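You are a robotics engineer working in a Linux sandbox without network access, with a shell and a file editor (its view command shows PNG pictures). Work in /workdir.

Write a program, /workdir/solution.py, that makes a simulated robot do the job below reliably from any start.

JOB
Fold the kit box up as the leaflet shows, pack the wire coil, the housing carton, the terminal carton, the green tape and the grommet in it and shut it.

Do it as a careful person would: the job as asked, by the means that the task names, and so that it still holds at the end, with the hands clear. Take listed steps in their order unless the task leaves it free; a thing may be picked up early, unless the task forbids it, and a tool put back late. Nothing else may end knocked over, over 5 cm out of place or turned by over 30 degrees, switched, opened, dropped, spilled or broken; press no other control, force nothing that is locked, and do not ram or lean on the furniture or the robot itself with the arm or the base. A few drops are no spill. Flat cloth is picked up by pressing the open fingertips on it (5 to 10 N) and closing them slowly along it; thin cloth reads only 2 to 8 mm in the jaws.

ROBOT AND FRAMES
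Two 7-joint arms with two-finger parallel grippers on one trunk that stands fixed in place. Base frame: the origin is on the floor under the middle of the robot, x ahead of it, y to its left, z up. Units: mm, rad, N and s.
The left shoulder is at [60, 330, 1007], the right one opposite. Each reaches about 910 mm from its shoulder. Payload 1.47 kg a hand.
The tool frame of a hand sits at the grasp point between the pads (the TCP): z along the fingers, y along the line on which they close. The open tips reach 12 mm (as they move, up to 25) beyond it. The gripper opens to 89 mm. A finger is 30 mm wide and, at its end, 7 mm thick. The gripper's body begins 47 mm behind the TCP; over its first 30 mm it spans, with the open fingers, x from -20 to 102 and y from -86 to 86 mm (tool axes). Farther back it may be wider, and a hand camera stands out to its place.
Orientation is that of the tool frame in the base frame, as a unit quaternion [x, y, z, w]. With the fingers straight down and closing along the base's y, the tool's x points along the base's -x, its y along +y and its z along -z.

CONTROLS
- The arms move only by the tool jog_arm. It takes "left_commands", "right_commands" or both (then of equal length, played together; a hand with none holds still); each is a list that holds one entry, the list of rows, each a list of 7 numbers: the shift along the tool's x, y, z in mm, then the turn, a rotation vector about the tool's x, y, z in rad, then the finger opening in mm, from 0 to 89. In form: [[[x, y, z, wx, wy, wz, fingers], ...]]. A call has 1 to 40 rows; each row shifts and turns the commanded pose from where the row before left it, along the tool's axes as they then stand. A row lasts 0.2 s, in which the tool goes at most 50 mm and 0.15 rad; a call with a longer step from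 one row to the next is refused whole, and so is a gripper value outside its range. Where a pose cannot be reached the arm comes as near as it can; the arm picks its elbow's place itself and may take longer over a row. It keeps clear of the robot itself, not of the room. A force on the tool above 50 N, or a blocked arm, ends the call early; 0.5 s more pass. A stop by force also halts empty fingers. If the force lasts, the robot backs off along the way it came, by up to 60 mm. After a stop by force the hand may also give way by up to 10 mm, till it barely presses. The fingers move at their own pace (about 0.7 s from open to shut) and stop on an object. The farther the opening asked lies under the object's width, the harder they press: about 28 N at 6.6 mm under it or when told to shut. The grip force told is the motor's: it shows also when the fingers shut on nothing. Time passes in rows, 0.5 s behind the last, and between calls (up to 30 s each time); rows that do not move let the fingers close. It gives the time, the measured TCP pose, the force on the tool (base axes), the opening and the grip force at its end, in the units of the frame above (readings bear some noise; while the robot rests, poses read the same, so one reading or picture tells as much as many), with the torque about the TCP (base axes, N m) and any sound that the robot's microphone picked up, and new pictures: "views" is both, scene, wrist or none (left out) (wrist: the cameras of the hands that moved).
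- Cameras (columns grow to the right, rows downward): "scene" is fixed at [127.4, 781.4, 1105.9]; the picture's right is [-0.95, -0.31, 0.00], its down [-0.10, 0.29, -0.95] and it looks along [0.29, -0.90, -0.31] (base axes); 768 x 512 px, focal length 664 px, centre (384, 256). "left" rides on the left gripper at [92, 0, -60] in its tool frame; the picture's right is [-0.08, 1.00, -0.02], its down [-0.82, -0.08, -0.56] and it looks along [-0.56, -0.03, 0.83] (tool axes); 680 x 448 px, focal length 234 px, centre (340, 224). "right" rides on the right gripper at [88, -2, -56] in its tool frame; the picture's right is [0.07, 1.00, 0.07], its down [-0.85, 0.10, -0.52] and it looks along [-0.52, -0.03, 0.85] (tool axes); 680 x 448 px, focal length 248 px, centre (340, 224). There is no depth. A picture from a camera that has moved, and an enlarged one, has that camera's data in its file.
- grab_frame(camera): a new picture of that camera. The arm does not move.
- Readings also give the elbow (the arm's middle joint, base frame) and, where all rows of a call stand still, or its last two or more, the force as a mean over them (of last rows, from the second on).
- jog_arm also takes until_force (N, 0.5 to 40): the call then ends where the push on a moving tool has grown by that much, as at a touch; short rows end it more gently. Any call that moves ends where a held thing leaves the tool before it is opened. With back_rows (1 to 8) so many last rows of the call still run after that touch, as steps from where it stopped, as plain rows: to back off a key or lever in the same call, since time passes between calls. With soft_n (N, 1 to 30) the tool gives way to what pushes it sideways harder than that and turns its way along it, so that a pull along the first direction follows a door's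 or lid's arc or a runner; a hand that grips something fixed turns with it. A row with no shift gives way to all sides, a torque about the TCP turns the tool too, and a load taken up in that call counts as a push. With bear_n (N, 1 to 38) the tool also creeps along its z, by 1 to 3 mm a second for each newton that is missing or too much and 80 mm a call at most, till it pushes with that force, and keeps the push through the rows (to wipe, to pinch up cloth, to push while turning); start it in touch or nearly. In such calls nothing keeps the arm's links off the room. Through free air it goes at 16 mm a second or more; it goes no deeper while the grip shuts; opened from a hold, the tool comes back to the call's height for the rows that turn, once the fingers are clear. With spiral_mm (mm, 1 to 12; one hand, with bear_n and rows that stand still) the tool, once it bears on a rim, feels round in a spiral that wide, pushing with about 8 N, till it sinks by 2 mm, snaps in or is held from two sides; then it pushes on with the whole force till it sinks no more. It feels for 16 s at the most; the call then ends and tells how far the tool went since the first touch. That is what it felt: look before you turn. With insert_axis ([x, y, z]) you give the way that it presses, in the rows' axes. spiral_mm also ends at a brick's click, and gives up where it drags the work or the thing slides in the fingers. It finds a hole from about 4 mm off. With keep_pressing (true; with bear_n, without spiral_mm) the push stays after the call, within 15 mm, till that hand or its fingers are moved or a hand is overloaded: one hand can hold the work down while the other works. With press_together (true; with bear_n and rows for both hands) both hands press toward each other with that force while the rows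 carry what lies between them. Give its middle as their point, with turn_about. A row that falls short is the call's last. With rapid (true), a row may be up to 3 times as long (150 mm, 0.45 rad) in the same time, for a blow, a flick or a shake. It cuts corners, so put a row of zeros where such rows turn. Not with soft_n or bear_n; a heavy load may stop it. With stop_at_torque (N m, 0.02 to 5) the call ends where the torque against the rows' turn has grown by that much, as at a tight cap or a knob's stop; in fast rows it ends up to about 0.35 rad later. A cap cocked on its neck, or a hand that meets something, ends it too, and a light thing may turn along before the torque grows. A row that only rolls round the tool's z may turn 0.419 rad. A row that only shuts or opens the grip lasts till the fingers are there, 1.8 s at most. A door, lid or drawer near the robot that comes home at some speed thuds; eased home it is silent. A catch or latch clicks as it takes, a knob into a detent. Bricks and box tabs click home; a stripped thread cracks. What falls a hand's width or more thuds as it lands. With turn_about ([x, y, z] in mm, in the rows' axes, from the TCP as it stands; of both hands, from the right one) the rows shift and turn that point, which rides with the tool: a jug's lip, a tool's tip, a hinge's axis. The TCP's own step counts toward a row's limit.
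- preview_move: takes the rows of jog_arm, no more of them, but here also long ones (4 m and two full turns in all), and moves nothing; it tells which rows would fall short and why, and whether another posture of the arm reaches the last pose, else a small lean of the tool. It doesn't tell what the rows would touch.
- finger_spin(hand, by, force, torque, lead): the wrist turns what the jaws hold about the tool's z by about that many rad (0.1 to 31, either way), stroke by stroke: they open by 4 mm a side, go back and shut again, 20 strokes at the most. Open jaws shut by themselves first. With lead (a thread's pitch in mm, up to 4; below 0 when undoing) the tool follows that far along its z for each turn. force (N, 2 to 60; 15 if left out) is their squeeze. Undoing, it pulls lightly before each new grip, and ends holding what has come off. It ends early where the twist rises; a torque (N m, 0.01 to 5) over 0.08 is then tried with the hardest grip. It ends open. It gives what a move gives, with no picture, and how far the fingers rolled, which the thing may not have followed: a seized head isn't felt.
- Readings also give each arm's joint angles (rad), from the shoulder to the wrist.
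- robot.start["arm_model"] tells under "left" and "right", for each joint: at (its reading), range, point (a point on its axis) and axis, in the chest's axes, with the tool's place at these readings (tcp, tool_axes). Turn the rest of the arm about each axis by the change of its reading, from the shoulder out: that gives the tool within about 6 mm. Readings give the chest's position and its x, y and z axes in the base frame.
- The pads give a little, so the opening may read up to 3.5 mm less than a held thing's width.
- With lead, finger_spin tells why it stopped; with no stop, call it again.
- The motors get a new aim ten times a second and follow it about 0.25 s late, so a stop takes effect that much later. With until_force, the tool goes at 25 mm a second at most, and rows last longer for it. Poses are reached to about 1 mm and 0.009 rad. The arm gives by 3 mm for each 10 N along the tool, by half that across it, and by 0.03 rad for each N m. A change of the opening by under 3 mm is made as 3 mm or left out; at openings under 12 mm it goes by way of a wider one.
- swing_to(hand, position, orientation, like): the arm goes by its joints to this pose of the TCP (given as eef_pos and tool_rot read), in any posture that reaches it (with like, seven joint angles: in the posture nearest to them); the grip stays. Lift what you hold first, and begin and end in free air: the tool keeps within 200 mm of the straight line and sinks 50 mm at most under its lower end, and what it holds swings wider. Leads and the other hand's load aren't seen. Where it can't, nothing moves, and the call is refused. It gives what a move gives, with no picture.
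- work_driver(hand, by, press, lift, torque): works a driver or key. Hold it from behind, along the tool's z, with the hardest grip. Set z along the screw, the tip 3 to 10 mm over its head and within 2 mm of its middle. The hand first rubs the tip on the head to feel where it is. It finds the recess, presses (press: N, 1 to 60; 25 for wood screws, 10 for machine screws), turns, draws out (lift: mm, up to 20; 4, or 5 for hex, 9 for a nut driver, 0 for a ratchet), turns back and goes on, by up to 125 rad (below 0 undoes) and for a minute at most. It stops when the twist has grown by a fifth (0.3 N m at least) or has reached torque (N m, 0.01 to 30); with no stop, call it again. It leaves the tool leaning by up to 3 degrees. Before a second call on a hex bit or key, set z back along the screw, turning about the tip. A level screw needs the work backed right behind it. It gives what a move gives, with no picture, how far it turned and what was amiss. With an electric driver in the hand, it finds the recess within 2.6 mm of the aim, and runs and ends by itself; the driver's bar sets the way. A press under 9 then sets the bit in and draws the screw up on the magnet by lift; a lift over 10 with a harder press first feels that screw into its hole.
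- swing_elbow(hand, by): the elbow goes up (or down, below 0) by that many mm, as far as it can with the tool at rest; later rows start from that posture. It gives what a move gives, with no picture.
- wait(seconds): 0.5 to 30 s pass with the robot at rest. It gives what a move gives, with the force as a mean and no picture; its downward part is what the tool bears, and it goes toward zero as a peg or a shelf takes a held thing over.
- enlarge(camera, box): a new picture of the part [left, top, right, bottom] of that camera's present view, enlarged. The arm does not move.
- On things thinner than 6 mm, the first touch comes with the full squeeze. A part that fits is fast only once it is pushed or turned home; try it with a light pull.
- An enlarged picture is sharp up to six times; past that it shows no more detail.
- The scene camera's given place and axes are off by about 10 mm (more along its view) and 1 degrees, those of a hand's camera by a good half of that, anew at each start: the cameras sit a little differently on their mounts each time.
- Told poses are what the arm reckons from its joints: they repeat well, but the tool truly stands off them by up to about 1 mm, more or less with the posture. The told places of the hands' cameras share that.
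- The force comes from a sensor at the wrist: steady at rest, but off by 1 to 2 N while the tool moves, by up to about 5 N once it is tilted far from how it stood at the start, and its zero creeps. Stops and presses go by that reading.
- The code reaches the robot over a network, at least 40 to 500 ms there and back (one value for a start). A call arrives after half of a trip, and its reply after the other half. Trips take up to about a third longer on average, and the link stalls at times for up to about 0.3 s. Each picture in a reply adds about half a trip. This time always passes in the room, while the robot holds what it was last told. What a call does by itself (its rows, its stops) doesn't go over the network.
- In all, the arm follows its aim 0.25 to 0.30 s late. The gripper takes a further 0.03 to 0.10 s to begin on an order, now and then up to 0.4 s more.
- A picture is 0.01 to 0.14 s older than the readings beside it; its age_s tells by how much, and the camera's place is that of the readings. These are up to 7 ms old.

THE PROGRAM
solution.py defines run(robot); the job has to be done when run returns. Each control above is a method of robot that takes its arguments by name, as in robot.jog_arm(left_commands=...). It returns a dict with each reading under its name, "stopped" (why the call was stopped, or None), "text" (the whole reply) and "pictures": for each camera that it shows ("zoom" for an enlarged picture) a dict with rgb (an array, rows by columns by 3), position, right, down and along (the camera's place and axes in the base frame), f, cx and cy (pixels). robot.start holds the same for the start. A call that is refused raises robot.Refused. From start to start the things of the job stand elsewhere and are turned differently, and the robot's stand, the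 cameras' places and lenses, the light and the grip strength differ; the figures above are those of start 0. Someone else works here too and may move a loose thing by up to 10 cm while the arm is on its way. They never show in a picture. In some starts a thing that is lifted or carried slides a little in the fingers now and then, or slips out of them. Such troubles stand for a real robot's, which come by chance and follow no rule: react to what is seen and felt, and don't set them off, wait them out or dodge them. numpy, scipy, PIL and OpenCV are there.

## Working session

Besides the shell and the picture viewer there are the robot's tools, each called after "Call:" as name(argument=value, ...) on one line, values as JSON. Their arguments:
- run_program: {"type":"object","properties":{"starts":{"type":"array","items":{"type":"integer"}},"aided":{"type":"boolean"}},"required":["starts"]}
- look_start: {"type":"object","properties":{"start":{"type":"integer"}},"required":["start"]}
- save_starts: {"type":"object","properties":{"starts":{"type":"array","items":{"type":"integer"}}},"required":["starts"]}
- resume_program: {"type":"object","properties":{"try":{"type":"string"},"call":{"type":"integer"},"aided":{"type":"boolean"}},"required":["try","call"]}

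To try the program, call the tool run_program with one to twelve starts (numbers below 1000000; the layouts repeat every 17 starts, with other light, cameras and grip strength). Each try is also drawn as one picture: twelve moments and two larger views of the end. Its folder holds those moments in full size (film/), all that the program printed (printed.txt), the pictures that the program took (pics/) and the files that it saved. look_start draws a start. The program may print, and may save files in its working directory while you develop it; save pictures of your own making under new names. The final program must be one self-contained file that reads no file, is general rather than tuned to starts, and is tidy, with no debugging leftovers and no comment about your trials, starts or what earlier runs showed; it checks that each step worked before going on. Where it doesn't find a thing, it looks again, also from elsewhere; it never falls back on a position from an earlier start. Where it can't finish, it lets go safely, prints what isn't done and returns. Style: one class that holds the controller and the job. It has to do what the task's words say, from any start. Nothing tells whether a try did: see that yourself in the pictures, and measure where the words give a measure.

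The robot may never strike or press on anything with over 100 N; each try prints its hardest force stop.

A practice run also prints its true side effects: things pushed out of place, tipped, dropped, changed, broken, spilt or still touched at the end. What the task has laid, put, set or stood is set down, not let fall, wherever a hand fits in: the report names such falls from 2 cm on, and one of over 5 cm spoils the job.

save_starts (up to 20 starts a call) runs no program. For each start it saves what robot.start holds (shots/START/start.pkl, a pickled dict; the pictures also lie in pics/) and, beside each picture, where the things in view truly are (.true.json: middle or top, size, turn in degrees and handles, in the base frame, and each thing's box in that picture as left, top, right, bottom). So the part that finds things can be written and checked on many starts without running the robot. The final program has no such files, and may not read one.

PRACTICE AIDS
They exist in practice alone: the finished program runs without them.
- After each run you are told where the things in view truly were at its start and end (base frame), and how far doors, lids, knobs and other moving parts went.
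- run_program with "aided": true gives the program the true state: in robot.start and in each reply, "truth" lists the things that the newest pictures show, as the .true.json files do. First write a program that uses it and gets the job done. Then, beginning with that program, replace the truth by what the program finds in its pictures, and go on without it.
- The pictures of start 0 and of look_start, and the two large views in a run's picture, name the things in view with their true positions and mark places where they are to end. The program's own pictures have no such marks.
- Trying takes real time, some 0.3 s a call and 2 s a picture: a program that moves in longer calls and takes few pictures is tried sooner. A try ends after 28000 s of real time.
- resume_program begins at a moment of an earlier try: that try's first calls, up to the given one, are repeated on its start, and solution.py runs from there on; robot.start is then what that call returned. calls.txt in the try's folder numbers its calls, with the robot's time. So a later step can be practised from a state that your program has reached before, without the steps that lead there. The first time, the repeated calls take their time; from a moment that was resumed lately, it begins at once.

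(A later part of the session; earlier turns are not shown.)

```bash
cd /workdir && cat old/prim.py; echo -------; cat old/steps_046.py
```

```text
Z=np.array([0,0,1.])
SH={'left side':'LS','right side':'RS','left front ear':'lfe','right front ear':'rfe','left back ear':'lbe','right back ear':'rbe','front wall':'FW','wall top':'top','inner wall':'in','back wall':'BW','lid':'lid','lid flap':'flap','left lid wing':'lw','right lid wing':'rw'}
def tipz(g): return np.interp(g,[0,20,45,60,75,89],[24,25,23.5,21.3,17.5,12.2])
class X(Bot):
    def setup(s):
        s.pose(); s.holder=None; s.last={}
    def take(s,r):
        if 'truth' in r: s.live={t['name']:t for t in r['truth']}
        return Bot.take(s,r)
    def pose(s):
        L=s.live; t=L['kit box']; A=[(0,0)]; C=[t['centre'][:2]]
        for k,f,a in [('left side','pivot',(-91.6,0)),('right side','pivot',(91.6,0)),('back wall','pivot',(0,96.6)),('front wall','pivot',(0,-96.6))]:
            if 'kit box '+k in L: A.append(a); C.append(L['kit box '+k][f][:2])
        for k in ('lid','lid flap','inner wall'):
            if 'kit box '+k in L:
                c=np.array(L['kit box '+k]['centre'][:2]); d=(c-C[0])@rot(Z,t['yaw'])[:2,1]; A.append((0,d)); C.append(c)
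        A=np.array(A,float); C=np.array(C); a=A-A.mean(0); c=C-C.mean(0)
        yaw=np.degrees(np.arctan2((a[:,0]*c[:,1]-a[:,1]*c[:,0]).sum(),(a*c).sum())) if len(A)>1 else t['yaw']
        s.B=rot(Z,yaw); s.O=np.array([*(C.mean(0)-s.B[:2,:2]@A.mean(0)),getattr(s,'zt',t['foot_top_z'][0])])
    def W(s,*p): return s.O+s.B@np.array(p if len(p)==3 else p[0],float)
    def loc(s,h): return s.B.T@(s.pos(h)+s.R(h)[:,2]*tipz(s.st[h+'_gripper_width'])-s.O)
    def f(s,h): return s.B.T@s.F(h)
    def P(s,p,R,g=0,step=None):
        R=s.B@R; w=(s.W(p)-R[:,2]*tipz(g),R,g)
        return w+(step,) if step else w
    def show(s,tag,h=None):
        t=s.live.get('kit box',{}); note=s.st['text'].split('time_s')[0]; snd=[l for l in s.st['text'].split('\n') if 'heard' in l]
        print(tag,'t%.0f'%s.st['time_s'],*((s.loc(h),s.f(h),'g%.1f'%s.st[h+'_gripper_width']) if h else ()),' '.join('%s %.0f'%(SH[k[8:]],v['now']) for k,v in sorted(s.live.items()) if 'now' in v and abs(v['now']-s.last.get(k,0))>1.5),*(('box',(s.B.T@(np.array(t['centre'])-s.O)).round(),t['yaw'],t['tilt']) if t and (np.linalg.norm(np.array(t['centre'])-s.O)>3 or t['tilt']) else ()),*snd); s.last.update({k:v['now'] for k,v in s.live.items() if 'now' in v and abs(v['now']-s.last.get(k,0))>1.5})
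    def look(s,*cams):
        for c in cams: s.take(s.r.grab_frame(camera=c))
    def travel(s,zsafe=130,**kw):
        a={}
        for h,w in kw.items():
            p=s.cmd[h][0]; z=s.O[2]+zsafe+24
            a[h]=[(np.array([p[0],p[1],max(p[2],z)]),),(np.array([w[0][0],w[0][1],max(z,w[0][2])]),w[1],w[2]),w]
        return s.go(**a)
    def C(s,h):
        t,R,P,A=s.arm[h].fk(s.q(h)); J=np.cross(A,t+R[:,2]*24-P).T/1000
        return J@np.diag([1.1]*4+[1.5]*3)@J.T+R@np.diag([.13,.13,.26])@R.T
    def press(s,h,n=30,side=(0,0,0)):
        F=-Z*n+s.B@np.array(side,float); s.ax=ax=unit(s.C(h)@F)
        s.mv(h,*[(None,)]*7,bear_n=float(min(38,F@ax)),keep_pressing=True,insert_axis=[float(a) for a in s.cmd[h][1].T@ax]); s.holder=h
    def release(s,h):
        s.sync(h); s.g[h]+=4; s.take(s.r.jog_arm(**{h+'_commands':[s.rows(h,s.dense(h,[(s.pos(h)-s.ax*45,)],10))]}))
        if s.st['stopped']: print(s.st['stopped'])
        s.sync(h)
    def edge_lift(s,h,edge,out,cam,push=12):
        edge=np.array(edge,float); out=np.array(out,float); e=np.cross(Z,out); g=50; half=g/2+4
        def at(d,z,F=0*Z,k=-1,yaw=-3.5,roll=5.5,st=None,g=g):
            T=rot(Z,yaw)@rot(out,roll)@rot(e,-1)
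            w=s.P(edge+out*d+Z*z+e*half*k+T@(out*15.5-e*half*k),T@DN(cam),g,st)
            return (w[0]-s.C(h)@s.B@F,)+w[1:]
        A=dict(k=1,yaw=3.5,roll=-1)
        s.mv(h,at(6,5,**A),at(6,-6,st=1.5,**A),until_force=2); edge[2]=s.loc(h)[2]-.8
        d=0; F=out*(push+1.5)+Z*3
        for i in range(4):
            s.mv(h,*([at(6,0,Z*2,**A),at(0,0,Z*2+out,**A)] if i==0 else []),at(d,0,F,st=4,**A)); f=s.f(h)@out-.4*max(0,s.f(h)[2])
            d-=np.clip((push-f)*.7,-3,6)
            if f>push-4: break
        s.show('push %.1f'%d,h); edge+=out*d; F=out*push-Z
        return at,[at(0,3,F,1,3.5,1),at(-.3,6.5,F,1,3.5),at(-.3,6.5,F,1,0),at(-.3,1,F)]
    def fold(s,h,edge,out,L,cam,top,hold,loads,push=12,shift=0):
        out=np.array(out,float); at,w=s.edge_lift(h,edge,out,cam,push); r=L-10
        for a in np.radians(np.arange(14,53,7.5)):
            w.append(at(-L*(1-np.cos(a)),L*np.sin(a)-np.interp(a,[.3,.9],[5.5,9]),out*np.interp(a,[.3,.9],[push,3])-Z*np.interp(a,[.3,.6],[2,1])))
        def on(deg):
            a=np.radians(deg); c,n=np.cos(a),np.sin(a); F=(out*n-Z*c)*np.interp(deg,*loads); t=np.interp(deg,[52,85],[1,0])
            d,z=(L*c+1.4*n,L*n-10) if deg<=90 else (r*c+1.4*n,r*n+1.4-1.4*c)
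            return at(d-L,z,F,-t,-3.5*t,5.5*t,g=50*t if t>.25 else 0)
        s.mv(h,*w,*map(on,np.linspace(60,top,int((top-60)/9)+1))); s.show('over',h); assert np.linalg.norm(s.F(h))>2
        s.take(s.r.wait(seconds=hold)); s.show('held',h)
        s.mv(h,*[at(r*np.cos(a)+6*np.sin(a)-L,r*np.sin(a)+2-6*np.cos(a),0*Z,0,0,0,g=0) for a in np.radians(np.linspace(top-10,90,5))],at(25-L,r,0*Z,0,0,0,g=0),at(25-L,75,0*Z,0,0,0,g=0),views='wrist'); s.show('free')
    def ear(s,h,su,sv,side,a1,R,r=44,hh=30,a0=-35):
        sa=np.radians(side); up=np.array([su*np.cos(sa),0,np.sin(sa)]); inn=np.array([-su*np.sin(sa),0,np.cos(sa)]); ev=np.array([0,sv,0.])
        H=np.array([su*91.6,sv*93.2,1.4]); w=[]
        for a in np.radians(np.linspace(a0,a1,int((a1-a0)/14)+1)):
            d=ev*np.cos(a)+inn*np.sin(a); n=-ev*np.sin(a)+inn*np.cos(a); nt=R.T@n
            half=max(15*abs(nt[0])+6.5*abs(nt[1]),8*abs(nt[0])+13*abs(nt[1]))
            w.append(s.P(H+up*hh+d*r-n*(half+1.4)-Z*10,R))
        return w
DN=lambda x:frame([0,0,-1],x)
def LEAN(d,deg,x):
    d=unit(d); a=np.radians(deg); return frame(-Z*np.cos(a)-d*np.sin(a),x)
-------
K,F='left','right'
RK=LEAN([0,1,0],40,[0,-1,0])
def sides(b):
    R=DN([1,0,0])
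    b.go(left=[b.P((0,200,250),RK,50)],right=[b.P((-120,-150,250),R,0)])
    for su in (-1,1):
        b.travel(zsafe=70,left=b.P((-su*35,200,90),RK,50))
        b.travel(zsafe=70,right=b.P((su*167,10+15*su,8),R,50))
        b.travel(zsafe=20,left=b.P((-su*35,10,17),RK,50))
        b.press(K,30,(su*5,0,0)); b.pose()
        b.fold(F,(su*142.9,10+15*su,0),(su,0,0),51.3,[1,0,0],149,10,([130,140,150],[4,10,19]))
        b.release(K); b.pose()
def front_ears(b):
    b.travel(zsafe=70,left=b.P((0,200,90),RK,50))
    b.travel(zsafe=70,right=b.P((130,-140,90),DN([1,0,0])))
    b.travel(zsafe=70,left=b.P((0,50,17),RK,50))
    b.press(K,30); b.take(b.r.jog_arm(right_commands=[[[0]*7]],views='both')); b.pose()
    R=DN([1,0,0])
    for su in (1,-1):
        w=b.ear(F,su,-1,88,155,R)
        b.travel(zsafe=70,right=w[0]); b.mv(F,*w); b.show('ear',F); b.take(b.r.wait(seconds=2))
        b.mv(F,*w[::-1][:7],(w[-7][0]+Z*60,)); b.show('ear free')
def front(b):
    R=DN([1,0,0]); out=np.array([0,-1.,0])
    b.travel(zsafe=70,right=b.P((0,-227,8),DN([0,-1,0]),50))
    at,w=b.edge_lift(F,(0,-203,0),out,[0,-1,0],push=8)
    b.mv(F,*w)
    for v,z,f in [(-201.7,9.5,6),(-197.7,23,4.5),(-190.6,36,3.5),(-178.7,49,3),(-162.4,60,3)]:
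        b.mv(F,at(-203-v,z,out*f,st=8)); b.show('p',F)
    for v,z,t,g in [(-143.6,70,.5,25),(-123.5,82,0,0),(-100,85.5,0,0),(-77,82.5,0,0),(-63,74.5,0,0),(-58.5,66,0,0)]:
        b.mv(F,at(-203-v,z,out*2*t+(out+2*Z)*(1-t),-t,-3.5*t,5.5*t,8,g)); b.show('p',F)
    b.pose(); b.mv(F,b.P((0,-63,64),R)); b.show('turn',F)
    b.mv(F,*[b.P((0,-63-g/2,64),R,g) for g in (12,24,36,48,60)],(None,)); b.show('open',F)
def roll(b):
    b.pose()
    Rt=lambda t:LEAN([0,-1,0],t,[1,0,0])
    ey=lambda t:np.array([0,np.cos(np.radians(t)),np.sin(np.radians(t))])
    Ld=lambda v,z,g,t:b.P(np.array([0,v,z])-ey(t)*g/2,Rt(t),g)
    S=lambda v,z,g,t:b.P(np.array([0,v,z])+ey(t)*g/2,Rt(t),g)
    b.mv(F,Ld(-60,64,60,20)); b.show('a',F)
    for a in [(-56,60,58,20),(-55,52,54,20),(-55,44,52,20),(-58,35,48,20),(-62,27,42,16),(-68,20,33,12),(-76,17,24,8),(-84,16,15,3)]:
        b.mv(F,Ld(*a),(None,),step=5); b.show('s',F)
        if np.linalg.norm(b.F(F))>30: b.look(F); return
    b.look(F)
    b.mv(F,S(-94,14,0,0),(None,),(None,)); b.show('sq',F)
    b.look(F)
    b.mv(F,S(-110,14,30,0),(None,),S(-110,70,30,0)); b.show('open',F)
    b.look(F)
U=np.array([1.,0,0]); V=np.array([0,1.,0])
def pinch(b):
    R=DN([1,0,0])
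    b.mv(F,b.P((0,-93.5,62),R,36),(None,),b.P((0,-93.5,15),R,36),b.P((0,-93.5,15),R,0),(None,),(None,)); b.show('pinch',F)
def back_ears(b):
    R=DN([1,0,0])
    for su in (1,-1):
        w=b.ear(K,su,1,90,155,R,a0=-65)
        b.travel(zsafe=70,left=w[0]); b.mv(K,*w); b.show('ear',K); b.take(b.r.wait(seconds=2))
        b.mv(K,*w[::-1][:7],(w[-7][0]+Z*60,)); b.show('ear free')
def lidframe(be):
    a=np.radians(be); l=np.array([0,np.cos(a),np.sin(a)]); n=np.cross(U,l)
    return (lambda u,s,d=0:np.array([u,96.5,1.4])+l*(s-96.5)+n*d),l,n
def back_wall(b):
    R=DN([1,0,0]); RL=LEAN([0,1,0],45,[0,-1,0])
    b.travel(zsafe=80,left=b.P((0,410,55),RL))
    T=rot(U,14); c=np.array([0,-97,0.])
    b.mv(F,b.P(c+Z*15+T@np.array([0,3.5,15]),T@R),turn=.05,views='both'); b.show('tilt',F)
    b.mv(K,b.P((0,335,55),RL))
    b.mv(K,b.P((0,325,75),RL))
    b.go(right=[b.P((0,-93.5,15),R)],left=[b.P((0,305,95),RL,0,6)],turn=.05); b.show('down',K)
    b.mv(K,*[b.P(lidframe(a)[0](0,np.interp(a,[30,60],[335,310]),-12),RL) for a in range(30,101,10)]); b.show('up',K)
    b.take(b.r.wait(seconds=3))
    b.mv(K,*[b.P(lidframe(a)[0](0,np.interp(a,[40,70],[355,310]),-12),RL) for a in range(90,39,-10)],b.P(lidframe(35)[0](0,400,-12),RL),views='both'); b.show('free',K)
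def wing(b,su,be,top=150,cam=-1,hold=10,T=52,r=29,s=298):
    at,l,n=lidframe(be)
    def w(deg,g,back=0,tau=None):
        t=np.radians(tau or np.interp(deg,[15,130],[8,T]))
        a=np.radians(deg); d=su*U*np.cos(a)+n*np.sin(a); z=-(l*np.cos(t)+d*np.sin(t))
        return b.P(at(su*86.8,s)+d*r-z*back,frame(z,cam*d),g)
    b.mv(K,w(0,60,70))
    b.mv(K,w(0,60),w(0,0),(None,),(None,)); b.show('grip',K)
    b.mv(K,*[w(x,0) for x in np.linspace(0,135,19)[1:]]); b.show('tw',K); print(b.st['left_ft_torque'])
    for a in range(145,top+1,5):
        b.mv(K,w(a,0)); b.show('tw%d'%a,K); print(b.st['left_ft_torque'],[v['now'] for k,v in b.live.items() if 'wing' in k])
    b.take(b.r.wait(seconds=hold))
    b.mv(K,*[w(x,0,0,T) for x in np.linspace(top,95,7)[1:]],w(95,24,0,T),(None,),w(95,24,90,T)); b.show('rel',K)
def flap(b,be,hold=8,top=135):
    def w(be,fl,g,back=0):
        at,l,n=lidframe(be); d=lidframe(be+fl)[1]
        return b.P(at(0,330.3)+d*(16+back),frame(-d,U),g)
    b.mv(K,(b.W(0,420,240),),w(be,0,60,60))
    b.mv(K,w(be,0,60),w(be,0,0),(None,),(None,)); b.show('grip',K); print(b.q(K))
    b.mv(K,*[w(be+(3-be)*t,top*t,0) for t in np.linspace(0,1,14)[1:]]); b.show('down',K); print(b.q(K),b.st['left_ft_torque'])
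    b.take(b.r.wait(seconds=hold))
    b.mv(K,*[w(3+(20-3)*t,top*(1-.4*t),0) for t in np.linspace(0,1,7)[1:]],w(20,top*.6,24),(None,),w(20,top*.6,24,70)); b.show('rel',K)
def raise2(b):
    R=DN([1,0,0]); RL=LEAN([0,1,0],45,[0,-1,0])
    b.travel(zsafe=80,left=b.P((0,370,45),RL))
    T=rot(U,16); c=np.array([0,-97,0.])
    b.mv(F,b.P(c+Z*5+T@np.array([0,3.5,15]),T@R),turn=.05); b.show('tilt',F)
    b.mv(K,b.P((0,305,45),RL),b.P((0,295,70),RL))
    b.go(right=[b.P((0,-93.5,15),R)],left=[b.P((0,285,85),RL,0,6)],turn=.05); b.show('down',K)
    b.mv(K,*[b.P(lidframe(a)[0](0,305,-12),RL) for a in range(30,91,10)]); b.show('up',K)
def lidpt(lam,s,d,u=0):
    a=np.radians(lam); l=np.array([0,-np.sin(a),np.cos(a)]); o=np.array([0,np.cos(a),np.sin(a)])
    return np.array([u,96.5,52.2])+l*s+o*d
def lid_rest(b):
    RL=LEAN([0,1,0],45,[0,-1,0]); b.take(b.r.wait(seconds=3))
    b.mv(K,*[b.P(lidframe(a)[0](0,310,-12),RL) for a in range(80,29,-10)],b.P(lidframe(25)[0](0,365,-12),RL)); b.show('free',K)
def shut(b):
    R=DN([1,0,0]); RL=LEAN([0,1,0],45,[0,-1,0]); RB=LEAN([0,-1,0],22,[0,-1,0])
    b.mv(F,b.P((0,-93.5,15),R,30),(None,),b.P((0,-93.5,72),R,30),b.P((0,-99,72),RB,0),b.P((0,-99,56),RB,0))
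    b.press(F,15); b.show('hold',F)
    b.mv(K,b.P(lidframe(15)[0](0,365,-12),RL),*[b.P(lidframe(a)[0](0,305,-12),RL) for a in range(15,91,15)],*[b.P(lidpt(a,150,12),RL) for a in (10,20,28)]); b.show('28',K)
    for a in (44,52,60,68,74,80,85,88,92):
        b.mv(K,b.P(lidpt(a,150,12),RL),(None,)); b.show('l%d'%a,K)
        if a==85: b.release(F); b.mv(F,(b.pos(F)-b.B[:,1]*40,)); b.show('rel')
        if np.linalg.norm(b.F(K))>15: return
    pass
    b.mv(K,(b.pos(K)+Z*60,),step=10); b.show('up'); b.take(b.r.wait(seconds=5)); b.look('scene'); b.show('end')
    print(b.live.get('kit box lid'))
    b.mv(K,b.P(lidpt(95,150,12),RL),(None,),step=10); b.show('l',K)
    b.mv(K,(b.pos(K)+Z*60,),step=10); b.take(b.r.wait(seconds=10)); b.show('end')
```

```bash
cd /workdir && cat dev.py; echo ----; cat t13.py; echo ----; cat t7.py; echo ----; cat t8.py; ps aux | grep python | head; ls runs | tail -20; cat tab.py; python3 tab.py
```

```text
import pickle,glob,re,sys,time
exec(''.join(open(f).read() for f in sorted(glob.glob('/workdir/src/*.py'))))
from vs import sheet
np.set_printoptions(precision=2, suppress=True, linewidth=200)
def surveys(pat='runs/04[89]_start*/survey.pkl'):
    for f in sorted(glob.glob('/workdir/'+pat),key=lambda f:int(re.findall(r'start(\d+)',f)[0])):
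        yield int(re.findall(r'start(\d+)',f)[0]),pickle.load(open(f,'rb'))
LOC={'kit box':(0,0),'kit box lid':(0,239.5),'kit box back wall':(0,122.5),'kit box lid flap':(0,351.5),'kit box left side':(-117,0),'kit box right side':(117,0),'kit box front wall':(0,-122.5),'kit box inner wall':(0,-179.5),'kit box left front ear':(-117.5,-122.5),'kit box left back ear':(-117.5,121.5),'kit box left lid wing':(-107,243),'kit box right lid wing':(107,243)}
def truepose(T):
    A=np.array([LOC[k] for k in LOC if k in T],float); C=np.array([T[k]['centre'][:2] for k in LOC if k in T])
    a=A-A.mean(0); c=C-C.mean(0); yaw=np.degrees(np.arctan2((a[:,0]*c[:,1]-a[:,1]*c[:,0]).sum(),(a*c).sum()))
    B=turn(Z,yaw); o=C.mean(0)-B[:2,:2]@A.mean(0)
    return np.array([*o,T['kit box']['foot_top_z'][0]]),yaw
def job():
    j=KitBoxJob.__new__(KitBoxJob); j.flat=np.ones(len(OUTLINE),bool); j.bare=j.card_tint=None; j.parts={}; j.packed=[]
    j.shoulder=lambda h:np.array([60,330.*SIDE[h],1007]); return j
----
from t2 import *
import t2
st=pickle.load(open('shots/0/start.pkl','rb')); ARM={}
for h in HANDS:
    a={k:np.array(v,float) for k,v in st['arm_model'][h].items()}; c=np.array(st['chest position']); a.update(point=a['point']+c,tcp=a['tcp']+c,tool_axes=a['tool_axes'].T); ARM[h]=a
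def jac(v):
    h=v['hand']; p,R,_=v['hands'][h]; q=inverse(ARM[h],[np.radians(heading(p-ARM[h]['point'][0]))*-SIDE[h],.3,0,1.8,0,1.,0],p,R,40)
    t,_,J=forward(ARM[h],q); J=J.copy(); J[:3]+=np.cross(J[3:].T,v['eye']-t).T; return J
def fit(V,pose,z,sj,sv):
    sig=np.array([5,5,5,.01,.01,.01,.012]); x=np.r_[pose,0,np.zeros(28+6*len(V)*(sv>0))]
    def get(x,k):
        v=V[k]; e=x[4+14*HANDS.index(v['hand']):][:14]; d=v['J']@e[7:]*sj
        if sv: d=d+x[32+6*k:][:6]*[1,1,1,.002,.002,.002]*sv
        return t2.corrected(dict(v,eye=v['eye']+d[:3],axes=Rotation.from_rotvec(d[3:]).as_matrix()@v['axes']),e[:7]*sig)
    for reach in (14,7,5,3):
        E=[edges(get(x,k),*pts(v,x,z),reach) for k,v in enumerate(V)]
        rr=lambda x:[(((e-proj(get(x,k),pts(V[k],x,z)[0]))*n).sum(1)-x[3])[ok] for k,(e,n,ok) in enumerate(E)]
        x=optimize.least_squares(lambda x:np.r_[np.concatenate(rr(x))/.4,x[4:]*2],x,loss='soft_l1',max_nfev=15).x
    return x,np.array([np.percentile(abs(r),75) for r in rr(x)])
if __name__=='__main__':
  S={r:pickle.load(open('runs/%s/views.pkl'%r,'rb'))[:8] for r in ('051_start25','051_start18')}
  S.update({s:[v for v in V if v['tag'][:3] in('nea','far','cal')] for s,V in surveys() if s in(5,21)})
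  for r,W in S.items():
    T={}
    for v in W: T.update(v['truth']); v['J']=jac(v)
    o,yaw=truepose(T)
    for sj in (0,.002,.006):
        x,res=fit(W,[*o[:2],yaw],o[2],sj,0); print(r,sj,x[:4]-[*o[:2],yaw,0],res,*([np.degrees(x[11:18]*sj),np.degrees(x[25:32]*sj)] if sj else []))
----
from dev import *
ims=[]; J={}
for s,V in surveys():
    t0=time.time(); T=V[-1]['truth']; o,yaw=truepose(T)
    for v in V: v['clear']=unhidden(v)
    j=job(); far=[v for v in V if v['tag']=='far']; cal=[v for v in V if v['tag'] in('cal1','cal2')]
    p,a=search_blank(far,740,j.flat); j.set_pose([*p[:2],o[2]],level(a+90)); t1=time.time()
    n,err=j.fit_blank(far+cal,(14,7,3,3),True)
    print(s,(p-o)[:2].round(),round(a-yaw),n,(j.origin-o)[:2].round(1),'%.2f'%wrap(heading(j.frame[:,1])-90-yaw),end=' |')
    C=lambda v:corrected(v,err[HANDS.index(v['hand'])])
    W=[j.classify(C(v)) for v in cal+far+V[2:4]]
    miss=j.note_parts(W); j.chart(W); J[s]=dict(j.__dict__,shoulder=None,T=T)
    for k in PARTS:
        c=np.array(T[k]['centre']); v=j.classify(C([v for v in V if v['tag']=='top '+k][0])); f=sorted(sightings(v,k,o[2]),key=lambda x:x.doubt)
        print(' %s'%('--' if k in miss else '%.0f'%np.linalg.norm((j.parts[k].middle-c)[:2])),'none' if not f else '%.1f(%+.0f%+.0f%s)'%(np.linalg.norm((f[0].middle-c)[:2]),*(np.array(f[0].size)-T[k].get('size',[75,75])[:2]),' a%.0f'%wrap(f[0].angle-T[k]['yaw'],180) if 'carton' in k else ''),end=';')
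    print(' %.1f %.1fs'%(t1-t0,time.time()-t1))
    im=np.nanmedian([sample(v['clear']/np.nanmedian(sample(v['clear'],project(v,j.bare)),0)*[110,140,120],project(v,GRID+Z*o[2])) for v in W],0); im=np.nan_to_num(im).clip(0,255)
    im[j.room<0]=im[j.room<0]*.6+[100,0,0]; im[abs(j.inland)<6]=[0,0,255]; ims.append(im[::-1,::-1].astype('u1'))
sheet(ims,4,470,tags=list(J)); pickle.dump(J,open('v/jobs.pkl','wb'))
----
import os; os.environ['OMP_NUM_THREADS']='1'; os.environ['OPENBLAS_NUM_THREADS']='1'
import numpy as np,time
from scipy import optimize
A=np.radians(np.arange(0,360,3)); D=np.c_[np.cos(A),np.sin(A)]
def sup(c,a,L,W,r=0): return D@c+abs(np.cos(A-a))*L/2+abs(np.sin(A-a))*W/2+r
def clear(x,dims,neck):
    x=x.reshape(5,3); it=[]; out=[]
    for i,(u,v,a) in enumerate(x):
        c=np.array([u,v]); a=np.radians(a); f=np.array([-np.sin(a),np.cos(a)]); L,w=dims[i]
        s=sup(c,a,L,w) if L else sup(c,0,0,0,w/2)
        fs=[sup(c+k*f*(w/2+6.5),a,31,13) for k in ((1,) if i==0 else () if i==4 and neck else (1,-1))]
        m=0 if i in(0,4) else 4
        out+=[np.array([87-m,92-m/2,87-m,86-m])-s[::30]]+[np.array([89,91,89,89])-g[::30] for g in fs]
        if it:
            O=np.array(it); out+=[-(O+s).min(1)+1]+[-(O+g).min(1)+1 for g in fs]
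        it.append(np.roll(s,60))
    return np.concatenate(out)
if __name__=='__main__':
  rng=np.random.default_rng(1); R=[]; t0=time.time()
  while time.time()-t0<900:
    x=np.r_[np.c_[rng.uniform(-50,50,(5,2)),rng.uniform(-180,180,5)].ravel(),-20]; x[5]=rng.choice([0,90]); x[8]=rng.choice([0,90])
    k=rng.integers(0,2,3); dims=[(0,85),(74,51)[::1-2*k[0]],(65,44)[::1-2*k[1]],(0,57),(0,44)]
    b=[(None,None)]*16; b[5]=(x[5],x[5]); b[8]=(x[8],x[8])
    r=optimize.minimize(lambda x:-x[-1]*10,x,bounds=b,constraints=dict(type='ineq',fun=lambda x:clear(x[:-1],dims,k[2])-x[-1]),method='SLSQP',options=dict(maxiter=70))
    R.append((clear(r.x[:-1],dims,k[2]).min(),tuple(k),r.x[:-1]))
  R.sort(key=lambda r:-r[0]); print(len(R))
  for key in sorted({r[1] for r in R}):
    for c,k,x in [r for r in R if r[1]==key][:3]: print(*k,'%.1f'%c,x.reshape(5,3).round().astype(int).tolist())
agent     5880  0.0  0.0   4320  2668 ?        S    11:30   0:00 grep python
046_start6
048_start0
048_start5
049_start18
049_start19
049_start20
049_start21
049_start23
049_start24
049_start25
049_start27
049_start28
049_start30
049_start32
049_start33
050_start24
050_start25
051_start18
051_start19
051_start25
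import json,sys,glob,os,pickle
def truth(s):
    d={}
    for f in glob.glob(f'/workdir/shots/{s}/pics/*.true.json'):
        for t in json.load(open(f))['things']: d[t['name']]=t
    return d
if __name__=='__main__':
  S=sorted(map(int,os.listdir('shots')),key=lambda s:(s%17,s))
  for s in S:
    d=truth(s); b=d.get('kit box')
    o='%2d box %s'%(s,'%d,%d,%d y%d'%(*b['centre'],b['yaw']) if b else '-')
    for k in ('wire coil','housing carton','terminal carton','green tape','grommet'):
        t=d.get(k); o+=' |'+(' %d,%d %s'%(*t['centre'][:2],'x'.join('%d'%a for a in t.get('size',[])))+(' T%d'%t['tilt'] if t.get('tilt') else '') if t else ' -')
    print(o,[k for k in d if not k.startswith('kit') and k not in('wire coil','housing carton','terminal carton','green tape','grommet')] or '')
 0 box 412,-158,746 y0 | 481,-420  | 346,311 68x47x30 | 435,-504 66x45x28 | 450,293 52x52x20 | 533,-550 40x40x26 
17 box 412,-158,746 y0 | 481,-420  | 346,311 68x47x30 | 435,-504 66x45x28 | 451,292 52x52x20 | 533,-551 40x40x26 
 1 box 516,-93,744 y45 | 699,-403  | 433,-319 66x45x31 | 460,356 58x39x27 | 466,-395 54x54x19 | 595,370 42x42x25 
18 box 516,-93,744 y45 | 699,-403  | 433,-319 66x45x31 | 460,356 58x39x27 | 466,-395 54x54x19 | 595,370 42x42x25 
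 2 box 533,-202,735 y-17 | 719,-567  | 651,191 66x45x31 | 534,-542 64x44x26 | 436,-467 50x50x20 | 432,13 43x43x28 
19 box 533,-202,735 y-17 | 719,-567  | 651,191 66x45x31 | 534,-542 64x44x26 | 436,-467 50x50x20 | 432,13 43x43x28 
 3 box 632,-16,739 y14 | 782,-339  | 647,395 75x51x32 | 592,-336 58x40x28 | 503,-273 53x53x19 | 424,349 43x43x24 
20 box 632,-16,739 y14 | 782,-339  | 647,395 75x51x32 | 592,-336 58x40x28 | 503,-273 53x53x19 | 424,349 43x43x24 
 4 box 556,-80,750 y23 | 608,-414  | 492,-360 67x46x31 | 645,347 65x44x24 | 809,-270 55x55x19 | 517,314 43x43x27 
21 box 556,-80,750 y23 | 608,-414  | 492,-360 67x46x31 | 645,347 65x44x24 | 809,-270 55x55x19 | 517,314 43x43x27 
 5 box 552,-131,741 y1 | 787,-381  | 712,313 75x52x31 | 438,-343 62x42x26 | 542,-540 57x57x20 | 448,308 40x40x25 
22 box 552,-131,741 y1 | 787,-381  | 712,313 75x52x31 | 438,-343 62x42x26 | 542,-540 57x57x20 | 448,308 40x40x25 
 6 box 480,-121,743 y-10 | 689,-198  | 555,378 69x47x30 | 589,-448 59x40x28 | 369,-362 52x52x18 | 632,497 43x43x25 
23 box 480,-121,743 y-10 | 689,-197  | 555,379 69x47x30 | 589,-448 59x40x28 | 369,-362 52x52x18 | 632,497 43x43x25 
40 box 480,-121,743 y-10 | 689,-197  | 555,379 69x47x30 | 589,-448 59x40x28 | 369,-362 52x52x18 | 632,497 43x43x25 
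57 box 480,-121,743 y-10 | 689,-198  | 555,378 69x47x30 | 589,-448 59x40x28 | 369,-362 52x52x18 | 632,497 43x43x25 
74 box 480,-121,743 y-10 | 689,-198  | 555,378 69x47x30 | 589,-448 59x40x28 | 369,-362 52x52x18 | 632,497 43x43x25 
 7 box 580,-76,734 y3 | 751,-288  | 676,358 67x46x30 | 443,-284 64x44x27 | 461,-438 56x56x20 | 830,240 39x39x28 
24 box 580,-76,734 y3 | 751,-288  | 676,358 67x46x30 | 443,-284 64x44x27 | 461,-438 56x56x20 | 830,240 39x39x28 
 8 box 621,25,740 y50 | 732,-230  | 656,462 73x50x28 | 494,496 62x42x26 | 592,-418 55x55x19 | 584,-265 45x45x27 
25 box 621,25,740 y50 | 732,-230  | 656,462 73x50x28 | 494,496 62x42x26 | 592,-418 55x55x19 | 584,-265 45x45x27 
 9 box 565,-165,732 y10 | 582,-501  | 472,242 73x50x30 | 449,-457 60x41x28 | 357,155 58x58x19 | 392,-245 39x39x28 
26 box 565,-165,732 y10 | 582,-501  | 472,242 73x50x30 | 449,-457 60x41x28 | 357,155 58x58x19 | 392,-245 39x39x28 
10 box 640,-122,733 y0 | 808,-368  | 557,-382 72x49x32 | 754,329 61x41x27 | 532,347 55x55x19 | 662,-473 41x41x27 
27 box 640,-122,733 y0 | 808,-368  | 557,-382 72x49x32 | 754,329 61x41x27 | 532,347 55x55x19 | 662,-473 41x41x27 
11 box 457,-83,739 y-10 | 693,-482  | 404,-389 75x51x28 | 503,-369 57x39x25 | 423,374 58x58x19 | 379,298 39x39x25 
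28 box 457,-83,739 y-10 | 693,-482  | 404,-389 75x51x28 | 503,-369 57x39x25 | 423,374 58x58x19 | 379,298 39x39x25 
12 box 536,-253,737 y13 | 345,-465  | 602,209 65x45x28 | 444,-530 58x40x27 | 588,-518 54x54x18 | 760,51 40x40x25 
29 box 536,-253,737 y13 | 345,-465  | 602,209 65x45x28 | 444,-530 58x40x27 | 588,-518 54x54x18 | 760,51 40x40x25 
13 box 619,151,746 y174 | 726,-273  | 430,286 71x49x30 | 598,488 57x39x25 | 662,-431 50x50x18 | 540,-267 45x45x28 
30 box 619,151,746 y174 | 726,-273  | 430,286 71x49x30 | 598,488 57x39x25 | 662,-431 50x50x18 | 540,-267 45x45x28 
14 box 519,-129,737 y11 | 743,-302  | 486,390 73x50x30 | 545,-481 60x41x27 | 391,-397 54x54x20 | 602,238 39x39x26 
31 box 519,-129,737 y11 | 743,-302  | 486,390 73x50x30 | 545,-482 60x41x27 | 391,-397 54x54x20 | 602,238 39x39x26 
15 box 511,-156,747 y-6 | 481,-417  | 499,319 65x44x31 | 474,-532 65x44x27 | 725,-414 55x55x18 | 379,48 44x44x28 
32 box 511,-156,747 y-6 | 481,-417  | 499,319 65x44x31 | 474,-532 65x44x27 | 725,-414 55x55x18 | 379,48 44x44x28 
16 box 611,30,743 y-7 | 495,-406  | 528,-311 72x49x30 | 632,476 61x41x27 | 663,-335 50x50x18 | 477,353 45x45x28 
33 box 611,30,743 y-7 | 495,-406  | 528,-311 72x49x30 | 632,476 61x41x27 | 663,-335 50x50x18 | 477,353 45x45x28 
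```

```bash
cd /workdir && sleep 20; cat v/pack.txt; cat vs.py; cat t11.py; cat t9.py; cat runs/051_start18/log.txt | cut -c1-250 | head -70
```

```text
import pickle,sys,cv2,numpy as np
def sheet(ims,c,w,name='/workdir/v/m.png',tags=None):
    o=[]
    for i,im in enumerate(ims):
        im=cv2.resize(np.ascontiguousarray(im),(w,w*im.shape[0]//im.shape[1]),interpolation=cv2.INTER_AREA)
        if tags: cv2.putText(im,str(tags[i]),(4,16),0,.55,(255,255,0),2)
        o.append(im)
    while len(o)%c: o.append(o[0]*0)
    cv2.imwrite(name,np.vstack([np.hstack(o[i:i+c]) for i in range(0,len(o),c)])[:,:,::-1])
if __name__=='__main__':
    V=pickle.load(open(sys.argv[1],'rb'))[1:]
    sheet([v['rgb'] for v in V],4,460,tags=[v['hand'][0]+' '+v['tag'] for v in V])
from dev import *
W=pickle.load(open('runs/%s/views.pkl'%sys.argv[1],'rb')); idx=[int(a) for a in sys.argv[2:]]; ims=[]
j=job(); V_=[dict(W[i],clear=unhidden(W[i])) for i in idx]; T={}
for v in W[:idx[-1]+1]: T.update(v['truth'])
o,yaw=truepose(T); j.set_pose(o,level(yaw+90)); m,err=j.fit_blank(V_,(14,7,3,3),True); print(m,err,j.origin-o)
for v in V_:
    v=corrected(v,err[HANDS.index(v['hand'])]); P=j.to_base(OUTLINE); N=OUTWARD@j.frame.T; P[:,2]+=CARD*(((v['eye']-P)*N).sum(1)<0)
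    px,ac,ok=card_edges(v,P,N,6); q=project(v,P); im=v['rgb'].copy()
    for a,b,k in zip(q,px,ok):
        cv2.line(im,tuple(a.astype(int)),tuple((a+(b-a)*8*k).astype(int)),(255,0,0) if k else (0,0,255),1)
    ims.append(im)
sheet(ims,3,640)
from dev import *
ims=[]; J=pickle.load(open('v/jobs.pkl','rb'))
for s,d in J.items():
    j=job(); d.pop('shoulder'); j.__dict__.update(d); t0=time.time()
    for k in PARTS:
        t=j.T[k]; j.parts[k]=Sighting(0,np.array([*t['centre'][:2],j.origin[2]]),t.get('size',[80,80])[:2],t.get('yaw',0))
    o,f=j.work_pose(); sk=lambda f:wrap(heading(f[:,1])-90,180)
    way=j.in_the_way(o,f)
    print(s,j.origin[:2].round(),round(sk(j.frame)),'->',o[:2].round(),round(sk(f)),'strain %.0f -> %.0f'%(j.strain(j.origin[None],j.frame)[0],j.strain(o[None],f)[0]),way,'%.1fs'%(time.time()-t0),end=' ')
    im=np.zeros(GRID.shape,'u1'); im[j.inland>0]=60,100,70; im[j.room<0]=150,40,40; G=GRID+Z*o[2]
    im[flat_distance(j.to_box(G))<0]=110,90,60; j.set_pose(o,f[:,1]); im[abs(flat_distance(j.to_box(G)))<4]=255,255,0; im[j.part_distance(G)<0]=255
    print([(k[:4],round(g.room),round(j.reach(h,g.spot))) for k in PARTS for h in [j.nearer(j.parts[k].middle)] for g in [j.best_grip(h,k,True)] if g.room<4 or j.reach(h,g.spot)>690])
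    ims.append(im[::-1,::-1])
sheet(ims,5,380,tags=list(J))
31 t65   fit_blank  0.61 [-0.1  0.3 -1.9  0.2  0.   1.2 -0.3  0.1 -0.2 -1.2 -0.   0.7  0.1  0.1]  box [-0.  -0.2] 0.6 
31 t65   survey  dz 0.3 [ 698. -402.] [83. 79.] d0.5 err [-1.4  1. ]  | [ 433. -319.] [68. 47.] d0.4 err [-0.4  0.4]  | [456. 353.] [61. 41.] d0.6 err [-4.4 -2.8]  | [ 466. -392.] [60. 56.] d0.6 err [-0.   2.9]  | [594. 370.] [39. 38.] d0.4 err [-0.9
31 t65 == survey  box [-0.  -0.2] 0.6 
31 t65   work_pose  [515.8 -92.8 743.3] 44 -> [505.8 -92.8 743.3] 8 strain 2  box [-0.  -0.2] 0.6 
34 t68   inspect housing carton [ 431. -319.] [67. 47.] d0.4 err [-1.6  0.3]   box [-0.  -0.2] 0.6 
38 t77   take housing carton [ 0.   0.  29.3] room39 w46.7 r [-217.  -101.     6.2] [-0.1  0.3  0.4] w44.5/18  box [-0.  -0.2] 0.6 
41 t84   set_down  True dz0.6 r [-173.  -253.6    6.4] [-0.7 -0.3  0.7] w44.5/18  box [-0.  -0.2] 0.6 
43 t87   transfer housing carton True [ 570. -395.] [67. 47.] d0.4 err [0. 2.]   box [-0.  -0.2] 0.6 
47 t94   fit_blank  0.74   box [-0.  -0.4] 0.6 
53 t112   drag   box [13.8 -3.2] 20.6 
57 t118   fit_blank  0.06   box [5.5 0.1] 17.5 
57 t118   fit_blank  0.71   box [-0.6 -0.8] -0.1 
63 t135   drag   box [11.7 -3.9] 13.6 
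67 t142   fit_blank  0.56   box [-0.9 -1.6] -0.2 
67 t142   fit_blank  0.74   box [-0.9 -1.4] -0.2 
73 t157   drag   box [ 5.6 -4. ] 7.6 
77 t164   fit_blank  0.67   box [-0.3 -1.3] 0.3 
83 t178   drag   box [ 2.8 -2.6] 4.6 
87 t186   fit_blank  0.71   box [-0.5 -0.6] -0.1 
93 t199   drag   box [ 2.7 -3.6] 3.6 
98 t208   fit_blank  0.69   box [-0.4 -1.4] -0.0 
104 t221   drag   box [ 2.8 -2.6] 3.6 
108 t228   fit_blank  0.68   box [-0.6 -0.8] 0.1 
114 t242   drag   box [ 2.8 -2.6] 3.6 
118 t249   fit_blank  0.67   box [-0.6 -0.8] 0.5 
124 t263   drag   box [ 1.8 -2.5] 2.6 
128 t271   fit_blank  0.69   box [-0.6 -1.5] 0.1 
134 t285   drag   box [ 2.  -1.5] 2.6 
138 t292   fit_blank  0.69   box [-0.9 -1. ] 0.2 
144 t306   drag   box [ 2.  -1.5] 2.6 
148 t313   fit_blank  0.69   box [-0.6 -0.6] 0.5 
154 t327   drag   box [ 2.  -1.5] 1.6 
158 t334   fit_blank  0.69   box [-0.8 -1.2] -0.4 
158 t334 == lay_out  box [-0.8 -1.2] -0.4 
```

```bash
cd /workdir && sleep 30; cat v/pack.txt; ps aux | grep t8 | head -3
```

```text
9855
0 0 0 6.0 [[38, -38, 60], [44, 47, 90], [-44, -48, 0], [-38, 11, 67], [-22, 64, 94]]
0 0 0 5.5 [[-39, -38, -83], [-45, 47, 90], [45, -49, 0], [13, 21, -170], [47, 65, 81]]
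0 0 0 5.3 [[39, 44, 60], [45, -40, 90], [-38, 7, 0], [-30, -48, -104], [-44, 61, -74]]
0 0 1 6.6 [[38, 43, 79], [38, -44, 0], [-44, -47, 0], [-37, 11, -117], [-58, 63, 5]]
0 0 1 6.0 [[-39, -38, 18], [-38, 47, 90], [44, -48, 0], [38, 55, -85], [19, 3, 39]]
0 0 1 6.0 [[38, -38, 27], [43, 47, 90], [-44, -48, 0], [-41, 55, 92], [-17, 5, -168]]
0 1 0 6.0 [[27, -38, -124], [6, 47, 90], [-47, 38, 0], [-48, -41, -180], [59, 41, 13]]
0 1 0 6.0 [[-38, -38, 31], [-40, 47, 90], [37, 62, 90], [37, -41, 0], [48, 13, -90]]
0 1 0 5.7 [[-39, -38, -58], [40, 10, 0], [38, 62, 90], [-42, 46, -133], [45, -52, -122]]
0 1 1 6.6 [[-38, -37, -125], [1, 46, 90], [54, 39, 0], [43, -41, 138], [-58, 63, 47]]
0 1 1 6.6 [[-38, -37, -108], [1, 46, 90], [54, 38, 0], [43, -41, 138], [-54, 31, 18]]
0 1 1 6.0 [[38, -37, 79], [45, 47, 90], [-32, 62, 90], [-32, -9, 10], [-57, -58, 118]]
1 0 0 6.1 [[38, 43, -156], [33, -50, 90], [-43, -48, 0], [-39, 9, -111], [-48, 64, 90]]
1 0 0 5.7 [[39, -38, 81], [33, 59, 90], [-45, 50, 0], [-31, -6, -60], [-48, -58, 90]]
1 0 0 5.5 [[39, 44, 78], [-52, 35, 0], [48, -38, 90], [-7, -34, 0], [-59, -48, 0]]
1 0 1 6.7 [[-38, -16, 145], [-32, 58, 90], [43, 14, 0], [38, -47, -243], [36, 63, 156]]
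1 0 1 6.6 [[-38, -37, 25], [32, 58, 90], [-43, 46, 0], [38, -5, 64], [58, -57, -38]]
1 0 1 6.4 [[-38, 43, -169], [-33, -50, 90], [42, -47, 0], [38, 11, -65], [59, 64, -90]]
1 1 0 4.7 [[-40, 45, 158], [53, -33, 0], [2, -39, 0], [43, 47, -133], [-57, -38, -14]]
1 1 0 4.6 [[40, -39, 62], [-34, 60, 90], [-39, 9, 90], [44, 46, -224], [-48, -44, 85]]
1 1 0 4.6 [[40, -39, 36], [-34, 60, 90], [-39, 9, 90], [43, 45, 135], [-39, -57, -76]]
1 1 1 5.4 [[-39, -38, -32], [52, -34, 0], [-38, 63, 90], [42, 55, -89], [3, 16, 141]]
1 1 1 5.1 [[39, -38, -26], [-52, -34, 0], [-36, 63, 90], [42, 47, 90], [-4, 15, 168]]
1 1 1 5.0 [[38, -39, -36], [-34, 60, 90], [-56, -39, 0], [45, 44, 40], [-12, 8, -89]]
agent     5925  0.0  0.0   4320  2656 ?        S    11:31   0:00 grep t8
```

```bash
cd /workdir && ls runs/036_start6 runs/035_start6 old | head -60; grep -l "S(-99" -r . --include=*.py | head; cat runs/035_start6/printed.txt | cut -c1-200; cat runs/036_start6/printed.txt | cut -c1-200
```

```text
old:
lib.py
prim.py
steps_046.py

runs/035_start6:
a.pkl
a.png
b.pkl
b.png
calls.txt
film
film.png
pics
printed.txt
solution.py

runs/036_start6:
calls.txt
film
film.png
pics
printed.txt
solution.py
./runs/035_start6/solution.py
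./runs/036_start6/solution.py
0 t133 [  1.1 -84.3  20.6] [1.8 1.  0. ] g33.2 FW 88 in 50 lfe 90 LS 91 rfe 90 RS 90 top 97
low t134 [ -0.3 -80.4   7.9] [-0.4  1.7  2. ] g36.4 
g28 t136 [ -0.2 -84.4   6.3] [-1.  -1.8  0.2] g27.6 in 62
3.5  None
g22 t137 [ -0.2 -85.    6.2] [0.4 3.3 0.2] g25.9 in 66 top 95
11.4  None
g16 t138 [ -0.2 -88.2   6.7] [-0.7  3.5  0.3] g20.3 in 87 LS 89 top 81
12.7  None
g8 t140 [ -0.2 -92.7   7.3] [-1.5  3.5  0.9] g10.8 in 109 top 70
8.5  None
g0 t141 [ -0.2 -94.    7.1] [0.3 7.9 0. ] g9.1 
27.9  None
open t143 [  0.3 -94.8  69.8] [0.3 0.1 0.5] g30.1 in 102 top 77
{'name': 'kit box', 'centre': [492.0, -120.0, 743.0], 'size': [183.0, 193.0, 3.0], 'yaw': -8.0, 'tilt': 0, 'foot_top_z': [741.0, 744.0]}
{'name': 'kit box wall top', 'centre': [479.0, -213.0, 795.0], 'moves': 'turns', 'axis': [-0.99, 0.14, 0.0], 'pivot': [478.0, -216.0, 794.0], 'now': 77.1, 'shut_open': [90.0, 0.0]}
{'name': 'kit box back wall', 'centre': [509.0, 1.0, 743.0], 'moves': 'turns', 'axis': [0.99, -0.14, 0.0], 'pivot': [505.0, -25.0, 743.0], 'now': 0.0, 'shut_open': [90.0, 0.0]}
{'name': 'kit box inner wall', 'centre': [479.0, -209.0, 770.0], 'handles': [[479.0, -209.0, 753.0]], 'moves': 'turns', 'axis': [-0.99, 0.14, 0.0], 'pivot': [479.0, -210.0, 795.0], 'now': 101.9, 'shut
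{'name': 'kit box front wall', 'centre': [478.0, -216.0, 768.0], 'moves': 'turns', 'axis': [-0.99, 0.14, 0.0], 'pivot': [478.0, -216.0, 743.0], 'now': 89.6, 'shut_open': [90.0, 0.0]}
low t134 [ -0.5 -80.5   7.9] [-1.1  2.1  1.4] g36.4 FW 88 in 50 LS 91 rbe -42 rfe 90 RS 90 top 97
{'left_mean force': [-0.95, 0.07, 30.23], 'right_mean force': [1.32, 8.38, 1.51]}
g t136 [  0.2 -93.7   7.8] [-0.   8.9  1.2] g9.4 in 109 LS 89 top 72
time_s: 136.4
left_eef_pos: [501.2, -55.7, 770.1]
left_tool_rot: [-0.616, 0.704, -0.24, -0.26]
left_ft_force: [-0.9, -0.1, 30.3]
left_mean force: [-0.95, 0.07, 30.23]
left_still pressing with: 27.6
left_ft_torque: [-0.08, 0.25, 0.06]
left_gripper_width: 52.5
left_grip_force: 8.4
left_joint angles: [0.714, 0.6, -0.173, 1.937, 1.342, 0.747, -2.227]
left_elbow: [222.9, 200.9, 1220.1]
right_eef_pos: [478.7, -212.8, 773.3]
right_tool_rot: [0.998, -0.071, -0.001, -0.003]
right_ft_force: [1.2, 8.8, 1.2]
right_mean force: [1.32, 8.38, 1.51]
right_ft_torque: [-0.01, -0.04, -0.28]
right_gripper_width: 9.4
right_grip_force: 20.9
right_joint angles: [0.18, 0.246, 0.087, 2.377, -0.03, 0.52, 0.431]
right_elbow: [179.0, -304.1, 1278.9]
right joints allow a turn about the tool's z of: [2.793, -4.189]
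chest position: [-0.4, 0.3, 1007.0]
chest axes: [[1.0, 0.0, 0.0005], [0.0, 1.0, -0.0003], [-0.0005, 0.0003, 1.0]]
{}
open t138 [  0.3 -94.6  62.2] [ 0.5 -0.  -0.2] g30.4 in 101 top 78
{'heard': 'click, click'}
press t140 [  0.6 -92.8  55.9] [ 0.1 -0.4  4.2] g0.0 in 97 top 82
{}
press t141 [  0.6 -92.4  55.7] [-3.7 -1.1 10.2] g0.0 
{}
press t142 [  1.  -91.9  55.5] [-5.4 -1.1 15.6] g0.0 FW 90
{}
press t143 [  1.1 -91.7  55.1] [-9.5 -2.1 22.3] g0.0 in 92 top 87
{}
press t144 [  0.9 -91.7  54.8] [-11.5  -2.8  26.9] g0.0 in 90 top 89
up t145 [  0.1 -93.5  70.1] [0.4 0.1 0.3] g0.0 
```

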